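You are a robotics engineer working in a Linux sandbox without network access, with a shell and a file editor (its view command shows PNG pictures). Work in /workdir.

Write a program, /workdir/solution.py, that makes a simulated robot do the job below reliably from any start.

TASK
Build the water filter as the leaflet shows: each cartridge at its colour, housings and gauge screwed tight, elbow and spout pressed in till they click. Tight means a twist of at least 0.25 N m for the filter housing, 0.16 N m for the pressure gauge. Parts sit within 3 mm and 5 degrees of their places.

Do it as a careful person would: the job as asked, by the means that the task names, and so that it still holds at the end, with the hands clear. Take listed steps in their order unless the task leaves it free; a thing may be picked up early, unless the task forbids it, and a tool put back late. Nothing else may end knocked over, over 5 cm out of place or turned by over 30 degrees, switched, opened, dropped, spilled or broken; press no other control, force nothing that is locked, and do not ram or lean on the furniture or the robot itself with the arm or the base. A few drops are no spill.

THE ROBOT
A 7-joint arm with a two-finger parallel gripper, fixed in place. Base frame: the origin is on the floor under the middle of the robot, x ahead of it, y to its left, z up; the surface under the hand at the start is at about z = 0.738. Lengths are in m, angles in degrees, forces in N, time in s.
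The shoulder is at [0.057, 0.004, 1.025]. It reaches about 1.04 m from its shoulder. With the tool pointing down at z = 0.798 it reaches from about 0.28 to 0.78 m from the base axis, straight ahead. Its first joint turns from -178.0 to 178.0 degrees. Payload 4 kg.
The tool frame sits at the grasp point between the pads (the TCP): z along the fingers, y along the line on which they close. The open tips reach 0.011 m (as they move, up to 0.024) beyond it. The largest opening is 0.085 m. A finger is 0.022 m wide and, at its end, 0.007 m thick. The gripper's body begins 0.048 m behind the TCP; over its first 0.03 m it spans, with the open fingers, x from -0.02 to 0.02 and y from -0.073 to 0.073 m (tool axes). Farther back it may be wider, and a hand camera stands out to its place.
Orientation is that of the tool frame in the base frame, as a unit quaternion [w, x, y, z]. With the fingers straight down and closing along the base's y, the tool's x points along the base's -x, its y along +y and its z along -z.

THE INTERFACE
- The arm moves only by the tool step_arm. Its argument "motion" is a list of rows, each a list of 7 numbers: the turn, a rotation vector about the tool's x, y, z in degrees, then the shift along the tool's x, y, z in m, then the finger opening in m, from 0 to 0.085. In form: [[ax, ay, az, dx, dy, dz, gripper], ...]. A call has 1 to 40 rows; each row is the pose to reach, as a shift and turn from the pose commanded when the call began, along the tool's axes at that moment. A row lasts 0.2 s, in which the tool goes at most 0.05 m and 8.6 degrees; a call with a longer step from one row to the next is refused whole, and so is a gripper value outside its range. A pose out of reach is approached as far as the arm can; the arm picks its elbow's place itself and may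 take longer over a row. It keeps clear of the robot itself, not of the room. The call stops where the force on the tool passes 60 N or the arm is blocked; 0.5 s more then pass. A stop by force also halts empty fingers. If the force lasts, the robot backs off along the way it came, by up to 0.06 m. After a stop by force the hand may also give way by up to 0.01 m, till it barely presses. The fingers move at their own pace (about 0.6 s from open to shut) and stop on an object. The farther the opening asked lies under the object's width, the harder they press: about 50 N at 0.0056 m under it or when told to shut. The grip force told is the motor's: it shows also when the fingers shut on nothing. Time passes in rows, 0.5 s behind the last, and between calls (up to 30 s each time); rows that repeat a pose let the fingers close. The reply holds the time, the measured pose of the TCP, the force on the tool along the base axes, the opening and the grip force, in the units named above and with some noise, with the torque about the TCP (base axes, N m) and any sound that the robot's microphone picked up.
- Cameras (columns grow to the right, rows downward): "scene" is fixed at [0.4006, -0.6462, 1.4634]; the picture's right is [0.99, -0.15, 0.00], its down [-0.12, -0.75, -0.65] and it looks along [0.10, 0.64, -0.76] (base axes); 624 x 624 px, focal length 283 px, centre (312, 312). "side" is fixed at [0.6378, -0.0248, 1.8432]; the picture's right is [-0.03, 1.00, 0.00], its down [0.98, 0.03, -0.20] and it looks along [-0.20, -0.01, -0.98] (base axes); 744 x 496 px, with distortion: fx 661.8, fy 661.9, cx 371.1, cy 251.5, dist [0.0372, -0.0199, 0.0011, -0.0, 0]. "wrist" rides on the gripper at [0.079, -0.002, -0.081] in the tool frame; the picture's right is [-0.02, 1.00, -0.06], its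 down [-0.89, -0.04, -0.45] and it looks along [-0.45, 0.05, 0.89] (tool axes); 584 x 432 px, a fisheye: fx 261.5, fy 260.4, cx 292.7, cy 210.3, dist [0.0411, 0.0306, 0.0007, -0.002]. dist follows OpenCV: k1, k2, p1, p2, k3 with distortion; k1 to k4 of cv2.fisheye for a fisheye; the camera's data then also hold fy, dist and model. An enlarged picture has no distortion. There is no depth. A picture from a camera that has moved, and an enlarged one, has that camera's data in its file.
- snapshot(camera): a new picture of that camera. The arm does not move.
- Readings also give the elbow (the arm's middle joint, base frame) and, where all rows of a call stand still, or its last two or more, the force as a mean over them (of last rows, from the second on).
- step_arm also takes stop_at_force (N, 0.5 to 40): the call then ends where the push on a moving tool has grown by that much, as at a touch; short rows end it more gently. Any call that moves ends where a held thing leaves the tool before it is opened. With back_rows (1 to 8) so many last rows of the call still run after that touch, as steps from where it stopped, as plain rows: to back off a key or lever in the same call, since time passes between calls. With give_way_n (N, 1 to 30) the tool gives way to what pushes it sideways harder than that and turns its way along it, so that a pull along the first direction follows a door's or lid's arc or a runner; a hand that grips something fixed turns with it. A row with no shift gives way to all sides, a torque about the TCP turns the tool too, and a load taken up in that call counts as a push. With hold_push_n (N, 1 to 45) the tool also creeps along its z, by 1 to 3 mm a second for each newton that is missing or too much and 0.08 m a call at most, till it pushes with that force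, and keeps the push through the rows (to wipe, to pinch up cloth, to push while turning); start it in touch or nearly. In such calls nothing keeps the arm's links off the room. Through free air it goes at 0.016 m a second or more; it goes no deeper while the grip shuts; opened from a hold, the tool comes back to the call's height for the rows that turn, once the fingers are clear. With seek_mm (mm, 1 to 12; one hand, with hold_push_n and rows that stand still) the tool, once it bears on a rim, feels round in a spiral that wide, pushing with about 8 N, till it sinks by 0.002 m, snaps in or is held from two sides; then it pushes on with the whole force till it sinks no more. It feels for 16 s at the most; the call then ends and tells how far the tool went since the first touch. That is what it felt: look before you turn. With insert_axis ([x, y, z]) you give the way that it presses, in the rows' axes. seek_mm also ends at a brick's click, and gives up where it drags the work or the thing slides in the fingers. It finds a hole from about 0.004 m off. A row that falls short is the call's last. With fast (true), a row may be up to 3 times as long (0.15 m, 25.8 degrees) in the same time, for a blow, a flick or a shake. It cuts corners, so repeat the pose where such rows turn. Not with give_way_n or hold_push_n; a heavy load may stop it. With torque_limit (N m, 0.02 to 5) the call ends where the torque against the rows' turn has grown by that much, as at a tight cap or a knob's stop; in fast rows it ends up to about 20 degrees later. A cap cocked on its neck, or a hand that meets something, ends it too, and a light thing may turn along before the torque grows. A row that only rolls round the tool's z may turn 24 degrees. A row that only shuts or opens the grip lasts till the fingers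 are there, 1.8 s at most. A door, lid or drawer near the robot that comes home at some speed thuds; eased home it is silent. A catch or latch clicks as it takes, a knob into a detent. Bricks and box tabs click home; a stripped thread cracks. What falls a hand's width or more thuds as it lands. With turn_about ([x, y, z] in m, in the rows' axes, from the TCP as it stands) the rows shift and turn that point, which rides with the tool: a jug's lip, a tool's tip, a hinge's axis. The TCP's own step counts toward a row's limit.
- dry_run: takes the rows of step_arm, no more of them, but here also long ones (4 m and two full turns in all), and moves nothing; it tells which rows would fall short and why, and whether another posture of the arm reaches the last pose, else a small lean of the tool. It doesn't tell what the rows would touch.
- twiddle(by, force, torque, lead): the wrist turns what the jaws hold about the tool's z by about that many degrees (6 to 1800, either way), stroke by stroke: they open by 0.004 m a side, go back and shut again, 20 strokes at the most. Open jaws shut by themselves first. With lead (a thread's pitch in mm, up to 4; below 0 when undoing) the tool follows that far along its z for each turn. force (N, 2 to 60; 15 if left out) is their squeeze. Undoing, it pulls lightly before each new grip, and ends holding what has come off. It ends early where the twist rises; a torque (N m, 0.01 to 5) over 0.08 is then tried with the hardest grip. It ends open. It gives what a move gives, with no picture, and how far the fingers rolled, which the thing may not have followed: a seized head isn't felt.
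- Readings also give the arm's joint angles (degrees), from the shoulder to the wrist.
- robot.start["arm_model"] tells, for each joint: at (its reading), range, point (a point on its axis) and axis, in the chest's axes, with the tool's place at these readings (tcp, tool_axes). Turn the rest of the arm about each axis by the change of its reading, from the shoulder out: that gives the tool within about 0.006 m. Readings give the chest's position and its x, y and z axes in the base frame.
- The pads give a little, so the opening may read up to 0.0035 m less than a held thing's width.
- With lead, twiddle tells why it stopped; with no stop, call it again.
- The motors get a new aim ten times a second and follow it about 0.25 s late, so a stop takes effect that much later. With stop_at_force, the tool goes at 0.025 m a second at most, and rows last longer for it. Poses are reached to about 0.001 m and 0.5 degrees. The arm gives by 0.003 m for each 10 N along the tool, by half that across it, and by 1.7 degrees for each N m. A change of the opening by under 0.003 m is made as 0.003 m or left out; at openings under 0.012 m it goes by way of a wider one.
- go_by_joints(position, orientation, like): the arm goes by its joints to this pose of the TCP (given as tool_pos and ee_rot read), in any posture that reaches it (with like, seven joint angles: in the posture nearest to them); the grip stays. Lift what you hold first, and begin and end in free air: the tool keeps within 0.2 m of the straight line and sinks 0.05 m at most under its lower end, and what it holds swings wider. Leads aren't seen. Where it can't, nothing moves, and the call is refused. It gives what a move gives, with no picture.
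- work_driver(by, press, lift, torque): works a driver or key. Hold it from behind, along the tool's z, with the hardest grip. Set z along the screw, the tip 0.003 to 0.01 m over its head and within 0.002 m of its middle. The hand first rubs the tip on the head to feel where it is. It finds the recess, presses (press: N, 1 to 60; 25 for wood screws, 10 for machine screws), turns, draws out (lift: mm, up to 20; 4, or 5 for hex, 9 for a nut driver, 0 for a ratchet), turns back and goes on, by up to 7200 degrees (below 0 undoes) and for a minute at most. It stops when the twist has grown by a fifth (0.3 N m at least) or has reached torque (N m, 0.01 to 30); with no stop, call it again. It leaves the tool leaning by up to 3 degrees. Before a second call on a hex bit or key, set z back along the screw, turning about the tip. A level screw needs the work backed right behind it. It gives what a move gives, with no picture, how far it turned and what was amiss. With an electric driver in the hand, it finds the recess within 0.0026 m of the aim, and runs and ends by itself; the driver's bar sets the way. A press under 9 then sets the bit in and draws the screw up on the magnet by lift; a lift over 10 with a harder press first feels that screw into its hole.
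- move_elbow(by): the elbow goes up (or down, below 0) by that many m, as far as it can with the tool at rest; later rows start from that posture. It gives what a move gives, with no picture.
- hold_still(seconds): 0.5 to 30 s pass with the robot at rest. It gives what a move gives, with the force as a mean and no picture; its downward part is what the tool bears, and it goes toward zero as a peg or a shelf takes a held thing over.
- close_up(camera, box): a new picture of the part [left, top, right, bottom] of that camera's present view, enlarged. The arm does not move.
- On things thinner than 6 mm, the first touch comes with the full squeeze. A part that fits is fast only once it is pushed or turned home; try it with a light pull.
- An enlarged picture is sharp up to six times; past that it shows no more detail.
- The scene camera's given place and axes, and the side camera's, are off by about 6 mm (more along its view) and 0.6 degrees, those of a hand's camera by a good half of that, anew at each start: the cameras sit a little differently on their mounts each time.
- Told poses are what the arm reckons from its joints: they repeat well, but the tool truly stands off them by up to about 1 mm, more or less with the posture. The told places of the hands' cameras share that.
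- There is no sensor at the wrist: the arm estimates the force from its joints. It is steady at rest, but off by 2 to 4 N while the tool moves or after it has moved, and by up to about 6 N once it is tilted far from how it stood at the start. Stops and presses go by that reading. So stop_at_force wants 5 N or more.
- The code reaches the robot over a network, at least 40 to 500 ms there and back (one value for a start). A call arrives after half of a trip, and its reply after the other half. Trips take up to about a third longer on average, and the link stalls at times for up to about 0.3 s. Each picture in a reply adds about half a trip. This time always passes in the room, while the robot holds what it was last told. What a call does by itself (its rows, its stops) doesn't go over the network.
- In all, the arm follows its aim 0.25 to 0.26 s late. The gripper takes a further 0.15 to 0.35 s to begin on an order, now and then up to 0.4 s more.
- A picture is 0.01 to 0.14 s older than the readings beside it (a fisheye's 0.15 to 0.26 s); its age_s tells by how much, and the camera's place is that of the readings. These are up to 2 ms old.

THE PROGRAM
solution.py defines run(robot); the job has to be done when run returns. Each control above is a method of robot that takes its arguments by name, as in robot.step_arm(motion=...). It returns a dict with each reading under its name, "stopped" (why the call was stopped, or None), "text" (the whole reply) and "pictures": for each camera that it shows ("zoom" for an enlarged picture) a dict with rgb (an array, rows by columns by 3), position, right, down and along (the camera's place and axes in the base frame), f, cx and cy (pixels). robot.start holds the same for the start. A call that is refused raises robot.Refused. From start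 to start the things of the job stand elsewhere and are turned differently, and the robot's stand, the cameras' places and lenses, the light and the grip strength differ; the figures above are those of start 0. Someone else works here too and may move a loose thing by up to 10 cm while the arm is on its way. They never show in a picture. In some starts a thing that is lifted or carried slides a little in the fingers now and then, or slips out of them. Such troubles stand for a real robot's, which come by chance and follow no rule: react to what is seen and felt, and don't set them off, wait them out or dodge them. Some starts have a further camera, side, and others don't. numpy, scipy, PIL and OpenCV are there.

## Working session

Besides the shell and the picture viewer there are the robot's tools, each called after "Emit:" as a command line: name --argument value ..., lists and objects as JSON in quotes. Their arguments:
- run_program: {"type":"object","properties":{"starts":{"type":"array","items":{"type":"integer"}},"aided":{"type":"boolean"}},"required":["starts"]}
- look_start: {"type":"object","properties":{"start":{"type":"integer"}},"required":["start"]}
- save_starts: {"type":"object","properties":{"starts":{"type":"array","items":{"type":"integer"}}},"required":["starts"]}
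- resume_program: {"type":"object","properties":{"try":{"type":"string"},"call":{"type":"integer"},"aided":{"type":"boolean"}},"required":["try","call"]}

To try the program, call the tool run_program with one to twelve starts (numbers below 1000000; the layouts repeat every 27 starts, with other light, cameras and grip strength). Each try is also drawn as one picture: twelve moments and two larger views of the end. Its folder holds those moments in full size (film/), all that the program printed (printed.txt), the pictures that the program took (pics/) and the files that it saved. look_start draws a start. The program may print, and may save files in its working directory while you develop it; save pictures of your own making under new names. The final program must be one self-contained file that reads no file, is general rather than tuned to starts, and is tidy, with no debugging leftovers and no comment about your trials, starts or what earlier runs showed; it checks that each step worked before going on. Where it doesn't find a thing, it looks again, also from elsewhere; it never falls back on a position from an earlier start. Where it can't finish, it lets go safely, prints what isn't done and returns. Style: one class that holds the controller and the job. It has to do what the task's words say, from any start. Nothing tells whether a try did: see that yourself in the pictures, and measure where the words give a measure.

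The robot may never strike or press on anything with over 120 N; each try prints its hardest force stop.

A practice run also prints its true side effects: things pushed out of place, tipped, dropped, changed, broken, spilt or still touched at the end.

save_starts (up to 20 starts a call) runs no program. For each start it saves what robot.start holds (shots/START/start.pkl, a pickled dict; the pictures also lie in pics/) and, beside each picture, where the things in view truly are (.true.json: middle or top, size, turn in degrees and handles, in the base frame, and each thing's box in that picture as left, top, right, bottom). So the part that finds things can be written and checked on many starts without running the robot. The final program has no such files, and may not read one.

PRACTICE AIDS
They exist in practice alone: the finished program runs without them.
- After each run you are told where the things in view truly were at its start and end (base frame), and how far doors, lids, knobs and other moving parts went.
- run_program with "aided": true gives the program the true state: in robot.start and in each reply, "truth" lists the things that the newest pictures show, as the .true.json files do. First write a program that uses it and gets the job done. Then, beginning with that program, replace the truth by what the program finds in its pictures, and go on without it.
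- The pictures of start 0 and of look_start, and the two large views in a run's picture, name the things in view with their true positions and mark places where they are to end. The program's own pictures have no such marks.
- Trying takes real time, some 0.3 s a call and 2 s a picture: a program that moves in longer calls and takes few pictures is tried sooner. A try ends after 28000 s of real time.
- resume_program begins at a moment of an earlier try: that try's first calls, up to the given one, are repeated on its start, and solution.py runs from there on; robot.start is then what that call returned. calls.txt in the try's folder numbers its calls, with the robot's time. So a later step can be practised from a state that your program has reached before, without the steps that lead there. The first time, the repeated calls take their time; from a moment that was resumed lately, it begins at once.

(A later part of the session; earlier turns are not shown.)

Emit:
run_program --starts '[1073,1065,1014,1056]' --aided true

```text
start 1073: the program ran to its end; ended at 139 s after 58 calls; force stops 0; side effects: none; picture: runs/048_start1073/film.png
truly, at the start (base frame, m): filter base middle [0.531, 0.146, 0.773], turned -116.0 degrees; sealing ring middle [0.517, 0.426, 0.76], turned 71.0 degrees; white cartridge middle [0.626, 0.472, 0.793], turned -13.0 degrees; sealing ring middle [0.599, 0.398, 0.76], turned -129.0 degrees; black cartridge middle [0.399, 0.498, 0.793], turned -92.0 degrees; sealing ring middle [0.681, 0.37, 0.76], turned 71.0 degrees; orange cartridge middle [0.379, 0.41, 0.793], turned 5.0 degrees; filter housing middle [0.424, -0.079, 0.771], turned 70.0 degrees; filter housing middle [0.562, -0.091, 0.771], turned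 61.0 degrees; filter housing middle [0.7, -0.041, 0.771], turned -175.0 degrees; pressure gauge middle [0.697, -0.335, 0.762], turned -75.0 degrees; inlet elbow middle [0.523, -0.316, 0.75], turned 153.0 degrees; swan-neck spout middle [0.738, -0.23, 0.831], turned 28.0 degrees
truly, at the end (base frame, m): filter base middle [0.531, 0.146, 0.773], turned -116.0 degrees; sealing ring middle [0.517, 0.426, 0.76], turned 71.0 degrees; white cartridge middle [0.626, 0.472, 0.793], turned -13.0 degrees; sealing ring middle [0.599, 0.398, 0.76], turned -129.0 degrees; black cartridge middle [0.399, 0.498, 0.793], turned -92.0 degrees; sealing ring middle [0.681, 0.37, 0.76], turned 71.0 degrees; orange cartridge middle [0.379, 0.41, 0.793], turned 5.0 degrees; filter housing middle [0.424, -0.079, 0.771], turned 70.0 degrees; filter housing middle [0.562, -0.091, 0.771], turned 61.0 degrees; filter housing middle [0.7, -0.041, 0.771], turned -175.0 degrees; pressure gauge middle [0.697, -0.335, 0.762], turned -75.0 degrees; inlet elbow middle [0.523, -0.316, 0.75], turned 153.0 degrees; swan-neck spout middle [0.738, -0.23, 0.831], turned 28.0 degrees; seal rest middle [0.599, 0.398, 0.75], turned -109.0 degrees; leaflet middle [0.869, 0.095, 0.875], turned -84.0 degrees; fitting block middle [0.646, -0.243, 0.756], turned -62.0 degrees
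", line 1924, in attempt
    return super().attempt(f)
           ~~~~~~~~~~~~~~~^^^
  File "solution.py", line 1790, in attempt
    action(*arguments)
    ~~~~~~^^^^^^^^^^^^
  File "solution.py", line 1918, in f
    try: action(*a)
         ~~~~~~^^^^
  File "solution.py", line 1093, in survey
    self.study_base(views)
    ~~~~~~~~~~~~~~~^^^^^^^
  File "solution.py", line 1072, in study_base
    self.calibrate(views + wide_views, self.feel_table_height())
    ~~~~~~~~~~~~~~^^^^^^^^^^^^^^^^^^^^^^^^^^^^^^^^^^^^^^^^^^^^^^
TypeError: Dev.calibrate() takes 2 positional arguments but 3 were given

start 1065: the program ran to its end; ended at 149 s after 58 calls; force stops 0; side effects: none; picture: runs/048_start1065/film.png
truly, at the start (base frame, m): filter base middle [0.452, 0.054, 0.766], turned -81.0 degrees; sealing ring middle [0.488, 0.299, 0.753], turned -90.0 degrees; white cartridge middle [0.757, 0.251, 0.788], turned -73.0 degrees; sealing ring middle [0.576, 0.294, 0.753], turned -92.0 degrees; black cartridge middle [0.477, 0.403, 0.788], turned -146.0 degrees; sealing ring middle [0.674, 0.293, 0.753], turned -96.0 degrees; orange cartridge middle [0.71, 0.389, 0.788], turned -49.0 degrees; filter housing middle [0.463, -0.196, 0.764], turned 13.0 degrees; filter housing middle [0.608, -0.125, 0.764], turned -114.0 degrees; filter housing middle [0.727, -0.065, 0.764], turned -112.0 degrees; pressure gauge middle [0.619, -0.336, 0.756], turned 10.0 degrees; inlet elbow middle [0.531, -0.375, 0.743], turned 118.0 degrees; swan-neck spout middle [0.676, -0.287, 0.828], turned 7.0 degrees; seal rest middle [0.581, 0.293, 0.743], turned -92.0 degrees
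truly, at the end (base frame, m): filter base middle [0.452, 0.054, 0.766], turned -81.0 degrees; sealing ring middle [0.488, 0.299, 0.753], turned -90.0 degrees; white cartridge middle [0.757, 0.251, 0.788], turned -73.0 degrees; sealing ring middle [0.576, 0.294, 0.753], turned -92.0 degrees; black cartridge middle [0.477, 0.403, 0.788], turned -146.0 degrees; sealing ring middle [0.674, 0.293, 0.753], turned -96.0 degrees; orange cartridge middle [0.71, 0.389, 0.788], turned -49.0 degrees; filter housing middle [0.463, -0.196, 0.764], turned 13.0 degrees; filter housing middle [0.608, -0.125, 0.764], turned -114.0 degrees; filter housing middle [0.727, -0.065, 0.764], turned -112.0 degrees; pressure gauge middle [0.619, -0.336, 0.756], turned 10.0 degrees; inlet elbow middle [0.531, -0.375, 0.743], turned 118.0 degrees; swan-neck spout middle [0.676, -0.287, 0.828], turned 7.0 degrees; fitting block middle [0.581, -0.265, 0.749], turned -83.0 degrees; seal rest middle [0.581, 0.293, 0.743], turned -92.0 degrees
", line 1924, in attempt
    return super().attempt(f)
           ~~~~~~~~~~~~~~~^^^
  File "solution.py", line 1790, in attempt
    action(*arguments)
    ~~~~~~^^^^^^^^^^^^
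  File "solution.py", line 1918, in f
    try: action(*a)
         ~~~~~~^^^^
  File "solution.py", line 1093, in survey
    self.study_base(views)
    ~~~~~~~~~~~~~~~^^^^^^^
  File "solution.py", line 1072, in study_base
    self.calibrate(views + wide_views, self.feel_table_height())
    ~~~~~~~~~~~~~~^^^^^^^^^^^^^^^^^^^^^^^^^^^^^^^^^^^^^^^^^^^^^^
TypeError: Dev.calibrate() takes 2 positional arguments but 3 were given

start 1014: the program ran to its end; ended at 149 s after 58 calls; force stops 0; side effects: none; picture: runs/048_start1014/film.png
truly, at the start (base frame, m): filter base middle [0.431, 0.207, 0.761], turned -88.0 degrees; sealing ring middle [0.396, 0.407, 0.75], turned -69.0 degrees; white cartridge middle [0.375, 0.472, 0.781], turned 16.0 degrees; sealing ring middle [0.486, 0.442, 0.75], turned 111.0 degrees; black cartridge middle [0.537, 0.535, 0.781], turned -120.0 degrees; sealing ring middle [0.574, 0.476, 0.75], turned 111.0 degrees; orange cartridge middle [0.678, 0.554, 0.781], turned 104.0 degrees; filter housing middle [0.44, -0.065, 0.76], turned 177.0 degrees; filter housing middle [0.555, -0.019, 0.76], turned -61.0 degrees; filter housing middle [0.676, 0.148, 0.76], turned -156.0 degrees; pressure gauge middle [0.648, -0.202, 0.752], turned 149.0 degrees; inlet elbow middle [0.474, -0.172, 0.74], turned 158.0 degrees; swan-neck spout middle [0.709, -0.1, 0.816], turned 27.0 degrees
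truly, at the end (base frame, m): filter base middle [0.431, 0.207, 0.761], turned -88.0 degrees; sealing ring middle [0.396, 0.407, 0.75], turned -69.0 degrees; white cartridge middle [0.375, 0.472, 0.781], turned 16.0 degrees; sealing ring middle [0.486, 0.442, 0.75], turned 111.0 degrees; black cartridge middle [0.537, 0.535, 0.781], turned -120.0 degrees; sealing ring middle [0.574, 0.476, 0.75], turned 111.0 degrees; orange cartridge middle [0.678, 0.554, 0.781], turned 104.0 degrees; filter housing middle [0.44, -0.065, 0.76], turned 177.0 degrees; filter housing middle [0.555, -0.019, 0.76], turned -61.0 degrees; filter housing middle [0.676, 0.148, 0.76], turned -156.0 degrees; pressure gauge middle [0.648, -0.202, 0.752], turned 149.0 degrees; inlet elbow middle [0.474, -0.172, 0.74], turned 158.0 degrees; swan-neck spout middle [0.709, -0.1, 0.816], turned 27.0 degrees; seal rest middle [0.486, 0.442, 0.741], turned -69.0 degrees; fitting block middle [0.625, -0.112, 0.746], turned -63.0 degrees
", line 1924, in attempt
    return super().attempt(f)
           ~~~~~~~~~~~~~~~^^^
  File "solution.py", line 1790, in attempt
    action(*arguments)
    ~~~~~~^^^^^^^^^^^^
  File "solution.py", line 1918, in f
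    try: action(*a)
         ~~~~~~^^^^
  File "solution.py", line 1093, in survey
    self.study_base(views)
    ~~~~~~~~~~~~~~~^^^^^^^
  File "solution.py", line 1072, in study_base
    self.calibrate(views + wide_views, self.feel_table_height())
    ~~~~~~~~~~~~~~^^^^^^^^^^^^^^^^^^^^^^^^^^^^^^^^^^^^^^^^^^^^^^
TypeError: Dev.calibrate() takes 2 positional arguments but 3 were given

start 1056: the program ran to its end; ended at 146 s after 58 calls; force stops 0; side effects: none; picture: runs/048_start1056/film.png
truly, at the start (base frame, m): filter base middle [0.487, 0.219, 0.768], turned 140.0 degrees; sealing ring middle [0.357, 0.471, 0.754], turned -89.0 degrees; white cartridge middle [0.47, 0.585, 0.79], turned -81.0 degrees; sealing ring middle [0.447, 0.472, 0.754], turned 117.0 degrees; black cartridge middle [0.641, 0.568, 0.79], turned -19.0 degrees; sealing ring middle [0.531, 0.479, 0.754], turned 86.0 degrees; orange cartridge middle [0.36, 0.577, 0.79], turned 178.0 degrees; filter housing middle [0.491, -0.008, 0.766], turned 112.0 degrees; filter housing middle [0.647, 0.017, 0.766], turned 89.0 degrees; filter housing middle [0.899, 0.051, 0.766], turned 24.0 degrees; pressure gauge middle [0.598, -0.202, 0.757], turned -173.0 degrees; inlet elbow middle [0.53, -0.222, 0.744], turned 69.0 degrees; swan-neck spout middle [0.689, -0.158, 0.83], turned 6.0 degrees; fitting block middle [0.595, -0.135, 0.751], turned -84.0 degrees
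truly, at the end (base frame, m): filter base middle [0.487, 0.219, 0.768], turned 140.0 degrees; sealing ring middle [0.357, 0.471, 0.754], turned -89.0 degrees; white cartridge middle [0.47, 0.585, 0.79], turned -81.0 degrees; sealing ring middle [0.447, 0.472, 0.754], turned 117.0 degrees; black cartridge middle [0.641, 0.568, 0.79], turned -19.0 degrees; sealing ring middle [0.531, 0.479, 0.754], turned 86.0 degrees; orange cartridge middle [0.36, 0.577, 0.79], turned 178.0 degrees; filter housing middle [0.491, -0.008, 0.766], turned 112.0 degrees; filter housing middle [0.647, 0.017, 0.766], turned 89.0 degrees; filter housing middle [0.899, 0.051, 0.766], turned 24.0 degrees; pressure gauge middle [0.598, -0.202, 0.757], turned -173.0 degrees; inlet elbow middle [0.53, -0.222, 0.744], turned 69.0 degrees; swan-neck spout middle [0.689, -0.158, 0.83], turned 6.0 degrees; seal rest middle [0.445, 0.473, 0.744], turned -88.0 degrees; leaflet middle [0.842, 0.383, 0.869], turned -75.0 degrees; fitting block middle [0.595, -0.135, 0.751], turned -84.0 degrees
", line 1924, in attempt
    return super().attempt(f)
           ~~~~~~~~~~~~~~~^^^
  File "solution.py", line 1790, in attempt
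    action(*arguments)
    ~~~~~~^^^^^^^^^^^^
  File "solution.py", line 1918, in f
    try: action(*a)
         ~~~~~~^^^^
  File "solution.py", line 1093, in survey
    self.study_base(views)
    ~~~~~~~~~~~~~~~^^^^^^^
  File "solution.py", line 1072, in study_base
    self.calibrate(views + wide_views, self.feel_table_height())
    ~~~~~~~~~~~~~~^^^^^^^^^^^^^^^^^^^^^^^^^^^^^^^^^^^^^^^^^^^^^^
TypeError: Dev.calibrate() takes 2 positional arguments but 3 were given
```

```bash
cd /workdir && cp dev/keep/candidateE.py solution.py; R=$(ls runs | tail -1 | cut -c1-3); echo run $R; grep "TOUCH" runs/${R}_*/log.txt | cut -c1-190; grep -h -B5 -A0 TOUCH runs/${R}_start1073/log.txt | cut -c1-150; grep -h "calibrate\|exam ring\|refit ring\|SETBACK\| 14\.[0-9]\] {" runs/${R}_start1073/log.txt | cut -c1-170
```

```text
run 048
runs/048_start1014/log.txt: 148.6 TOUCH minus vision -0.8 minus truth 1.39 ([0.733, 0.789], [0.303, 0.142, 0.056]) 0.9441 0.7342577886414212
runs/048_start1056/log.txt: 145.4 TOUCH minus vision 2.48 minus truth 1.06 ([0.737, 0.8], [0.343, 0.161, 0.063]) 1.072 0.7371126877891182
runs/048_start1065/log.txt: 149.0 TOUCH minus vision -0.84 minus truth 1.79 ([0.735, 0.798], [0.343, 0.161, 0.063]) 1.0707 0.7358850299469443
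runs/048_start1073/log.txt: 139.0 TOUCH minus vision 4.59 minus truth 0.24 ([0.742, 0.803], [0.326, 0.153, 0.06]) 1.0231 0.7427565541986924
 134.1     .step [-0.0  0.0  0.0 -0.0  0.0 59.0  0.0] {'stop_at_force': 8} p [501.7 161.5 801.0] F [-0.1  0.1  1.5] Tz 0.11 g 0.0  STOP stopped in row
 134.9     .step [ 0.0  0.1  0.2 -0.4 -0.1 -3.0  0.0]  p [501.3 160.8 804.1] F [ 0.1  0.8 -0.9] Tz 0.04 g 0.0   
 136.8     .step [-0.0  0.0  0.0 -0.0  0.0  8.0  0.0] {'stop_at_force': 8} p [501.0 160.9 800.9] F [ 0.2 -0.3  0.4] Tz 0.06 g 0.0  STOP stopped in row
 137.6     .step [ 0.0  0.0 -0.3  0.5 -0.2 -3.0  0.0]  p [501.6 162.5 804.2] F [ 0.8 -0.7 -0.4] Tz 0.08 g 0.0   
 139.0     .step [ -0.0  -0.0   0.0   0.0  -0.0 -37.4   0.0]  p [501.4 162.0 841.3] F [0.6 0.4 0.2] Tz -0.01 g 0.0   
 139.0 TOUCH minus vision 4.59 minus truth 0.24 ([0.742, 0.803], [0.326, 0.153, 0.06]) 1.0231 0.7427565541986924
  54.5 calibrate 12 0.71 s 1.021 [ 2.6  0.1 -1.9] [-1.9  2.7 -1.5] err [ 1.4 -1.2 -7.9] tilt 0.0/0 yaw -116.2/-116.0
 125.8 calibrate 16 0.70 s 1.023 [ 2.1 -1.5 -6.5] [-2.8  3.0 -2.5] err [ 2.5 -0.4 -4.3] tilt 0.0/0 yaw -116.1/-116.0
    self.calibrate(views + wide_views, self.feel_table_height())
TypeError: Dev.calibrate() takes 2 positional arguments but 3 were given
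```

```bash
cd /workdir && ls && cat mk && cat dev/tail.py && cat dev/e24.py && wc -l src/* && ls runs | tail
```

```text
data.py
dev
dv.py
ed.py
ev
lg
mk
mont.py
ov.py
pics
pr.sh
py
runs
shots
show.py
solution.py
src
start0
tr.py
#!/bin/bash
# ./mk            -> final ; ./mk dev 'MAXSET=2;STOP="cartridge";SKIP=()'
cd /workdir; cat src/[a-d]_*.py > solution.py
if [ "$1" = dev ]; then cat dev/tail.py >> solution.py; echo "MAXSET=99;STOP=None;SKIP=()" >> solution.py; echo "$2" >> solution.py; fi
python -c "import ast;ast.parse(open('solution.py').read())"


# ---- dev logging
import pickle,time,traceback
LOG=open('log.txt','w');OV=[];FITS=[];DEV=Record(truth=[],job=None,n=0)
np.set_printoptions(precision=1,suppress=True,linewidth=200,floatmode='fixed')
def log(*a): print(f"{DEV.job.reading['time_s']:6.1f}" if DEV.job else '',*a,file=LOG,flush=True)
class Spy:
    def __init__(s,r): s._r=r;s.start=r.start;s.Refused=r.Refused
    def __getattr__(s,n):
        def f(**k):
            try: r=getattr(s._r,n)(**k)
            except s.Refused as e: log('   REFUSED',n,e,k.get('like') and np.array(k['like']));raise
            if r.get('truth') and n in('snapshot','close_up'): DEV.truth=r['truth']
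            if n in('snapshot','close_up'): DEV.n+=1;DEV.raw=next(iter(r['pictures'].values()))
            elif n!='hold_still' or r.get('heard'):
                m=k.get('motion');o={a:b for a,b in k.items() if a not in('motion','position','orientation','like')}
                print(f"{r['time_s']:6.1f}     .{n[:4]}",(np.array(m[-1])*[1,1,1,1e3,1e3,1e3,1e3]) if m else np.array(r['joint angles']).astype(int),o or '','p',np.array(r['tool_pos'])*1e3,'F',np.array(r['force']),'Tz',r['torque'][2],'g',round(r['finger_gap']*1e3,1),'HEARD '+str(r['heard']) if r.get('heard') else '',('STOP '+r['stopped'][:60]) if r['stopped'] else '','SHORT' if 'out of reach' in r['text'] else '',file=LOG,flush=True)
            return r
        return f
_mv=make_view
def make_view(p,tool,gap,*a):
    v=_mv(p,tool,gap,*a);v.raw=p;v.n=DEV.n;v.tool=tool;v.gap=gap;v.truth=DEV.truth;return v
def terr(t):
    c=[x for x in DEV.truth if t.kind in x['name']]
    if not c: return ''
    x=min(c,key=lambda x:norm(middle_of(t)-x['centre']));m=middle_of(t) if t.kind!='base' else apply(t.pose,Z*.0298*t.scale)
    return f"err {(m-x['centre'])*1e3} tilt {angle(t.pose[:3,2],Z):.1f}/{x['tilt']}"+(f" yaw {heading(t.pose[:,0]):.1f}/{x['yaw']}" if t.kind not in ROUND else '')
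def overlay(view,t,others,text,crop=260):
    P=project(view,apply(t.pose,t.shape.skin)).clip(0,view.free.shape[::-1]);c=(P.min(0)+P.max(0))/2;h=max(np.ptp(P,axis=0).max()*.62,20);o=c-h;k=crop/(2*h)
    im=cv2.warpAffine(cv2.GaussianBlur(view.raw['rgb'],(0,0),max(.3,.35/k)),np.array([[k,0,-o[0]*k],[0,k,-o[1]*k]]),(crop,crop),flags=cv2.INTER_CUBIC)
    m=match_edges(view,t,.0015,others)
    if m:
        for p,off,s in zip(project(view,apply(t.pose,m.points)),m.offset,m.strength):
            cv2.circle(im,tuple(((p-o)*k*8).astype(int).tolist()),6,(0,255,0) if s*np.exp(-.5*(off/max(.6,.0005/m.size))**2)>.4 else (255,0,255),-1,cv2.LINE_AA,3)
    for w,col in((3,(0,0,0)),(1,(255,255,0))): cv2.putText(im,f'{len(OV)} {text}',(3,14),0,.45,col,w)
    OV.append(cv2.imencode('.jpg',im)[1]);return len(OV)-1
def slim(t): return (t.kind,t.pose.copy(),t.scale)
def rec(tag,views,before,after,others):
    sc=fit(views,after,(1,1,1,1,1,1),(),others).score;d=inverse(before.pose)@after.pose
    i=[overlay(v,after,others,f'{tag} {sc:.2f}') for v in views][0]
    FITS.append(dict(i=i,tag=tag,views=[(v.n,v.pose,v.tool,v.gap) for v in views],before=slim(before),after=slim(after),others=[slim(o) for o in others],seats=[(s.kind,s.part) for s in DEV.job.seats],truth=DEV.truth))
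    log(f'  #{i} {tag} {after.kind} sc {sc:.2f} moved',(middle_of(after)-middle_of(before))*1e3,rotation_vector(d),terr(after))
class Dev(FilterBuilder):
    def picture(s,*a,**k):
        s.lastview=super().picture(*a,**k);return s.lastview
    def glance(s,thing,*a,**k):
        b=changed(thing);ok=super().glance(thing,*a,**k);rec('refit' if ok.seen else 'FAILED' if ok.in_view else 'HIDDEN',[s.lastview],b,thing,s.obstacles(but=thing)+([s.load()] if s.held else []));return ok
    def measure_load(s,*a,**k):
        b=s.held.pose;r=super().measure_load(*a,**k);rec('load',[s.lastview],changed(s.held,pose=s.tool@b),s.load(),[]);return r
    def look_round(s,*a,**k):
        s.lastviews=super().look_round(*a,**k);return s.lastviews
    def examine(s,part):
        b=changed(part);s.lastviews=None;tag='NOTFOUND'
        try: super().examine(part);tag='exam'
        finally: s.lastviews and rec(tag,s.lastviews,b,part,s.obstacles(but=part))
    def calibrate(s,v):
        super().calibrate(v);log('calibrate',len(v),f'{s.base.score:.2f} s {s.base.scale:.3f}',s.mount[:3,3]*1e3,rotation_vector(s.mount)*10,terr(s.base))
    def take_stock(s,views,*a,**k):
        s.dump('prestock');FITS[-1].update(views=[(v.n,v.pose,v.tool,v.gap) for v in views],truth=[x for v in views for x in v.truth])
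        t=time.process_time();super().take_stock(views,*a,**k);log('stock',f'{time.process_time()-t:.0f}s',' '.join(f'{t.kind[:4]}:{t.hint:.2f}/{t.score:.2f}@{(middle_of(t)*1e3).astype(int)}t{angle(t.pose[:3,2],Z):.0f}' for t in s.things));s.dump('stock')
    def plan_transfer(s,part,berths):
        t=time.process_time();g=super().plan_transfer(part,berths);log(' plan',part.kind,len(berths),f'{g.cost:.1f}',(g.family,round(angle(g.local[:3,2],-Z))) if g.cost<np.inf else '',f'{time.process_time()-t:.1f}s');return g
    def plan_push(s,part):
        s.dump('push');t=time.process_time();g=super().plan_push(part);log(' PUSH',part.kind,f'{g.cost:.1f}',(g.shift*1e3,g.start[:3,2],g.joints.astype(int)) if g.cost<np.inf else '',f'{time.process_time()-t:.1f}s');return g
    def plan_twist(s,part,turns):
        s.dump('twist');t=time.process_time();g=super().plan_twist(part,turns);log(' twist',part.kind,np.array(turns),f'{g.turn:.0f} cost {g.cost:.1f}',g.family,g.joints.astype(int),f'{time.process_time()-t:.1f}s');return g
    def dump(s,tag): FITS.append(dict(tag=tag,t=s.reading['time_s'],things=[slim(t) for t in s.obstacles()],seats=[(x.kind,x.part) for x in s.seats],camera=s.camera,table=s.table,area=s.table_area,last=s.last_held_at,fails=list(s.failed_grips),reading={k:v for k,v in s.reading.items() if k not in('pictures','truth')}))
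    def confirm(s,part,seat):
        try: super().confirm(part,seat)
        finally: log('CONFIRM',part.kind,seat.at,{k:round(float(v),1) for k,v in vars(s.offset_from(seat,part)).items()},seat.part is not None)
    def attempt(s,action,*a):
        def f():
            try: action(*a)
            except (RuntimeError,s.robot.Refused):
                log('SETBACK',traceback.format_exc().splitlines()[-1],'<',' '.join(l.split()[-1] for l in traceback.format_exc().splitlines() if l.startswith('  File')));s.dump('setback')
                DEV.setbacks=getattr(DEV,'setbacks',0)+1
                if DEV.setbacks>MAXSET: raise SystemError('enough')
                raise
        return super().attempt(f)
    def odd_guesses(s,kind,*a):
        t=time.process_time();g=super().odd_guesses(kind,*a);log(' ODD',kind,a[-2]*1e3,round(a[-1],2),f'{time.process_time()-t:.0f}s');return g
    def seat_for(s,part):
        if part.kind=='cartridge' and part.colour is not getattr(DEV,'col',None): DEV.col=part.colour;log(' colour',part.colour*10,[x.colour*10 for x in s.open_seats('cartridge')])
        return super().seat_for(part)
    def mount_next(s,kind):
        if kind==STOP: raise SystemError('stop')
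        log('== next',kind);s.dump('next');super().mount_next(kind)
def run(robot):
    j=DEV.job=Dev(Spy(robot))
    j.seats=[x for i,x in enumerate(j.seats) if i not in SKIP]
    try: j.build()
    except SystemError as e: print(e)
    except Exception: log(traceback.format_exc());print(traceback.format_exc()[-600:])
    finally: pickle.dump((OV,FITS),open('dev.pkl','wb'));log('end cpu',round(time.process_time()))
_fth=FilterBuilder.feel_table_height
def fth(s):
    h=_fth(s);b=[x for x in DEV.truth if x['name']=='filter base']
    log('TOUCH minus vision',h and round((h-s.table)*1e3,2),'minus truth',h and b and round((h+.0298*s.base.scale-b[0]['centre'][2])*1e3,2),b and (b[0]['foot_top_z'],b[0]['size']),round(s.base.scale,4),h)
    return h if PIN else None
Dev.feel_table_height=fth
  201 src/a_shapes.py
  345 src/b_vision.py
  227 src/c_plan.py
 1071 src/d_job.py
 1844 total
047_start1001
047_start1066
047_start1068
047_start1071
047_start1072
047_start1073
048_start1014
048_start1056
048_start1065
048_start1073
```

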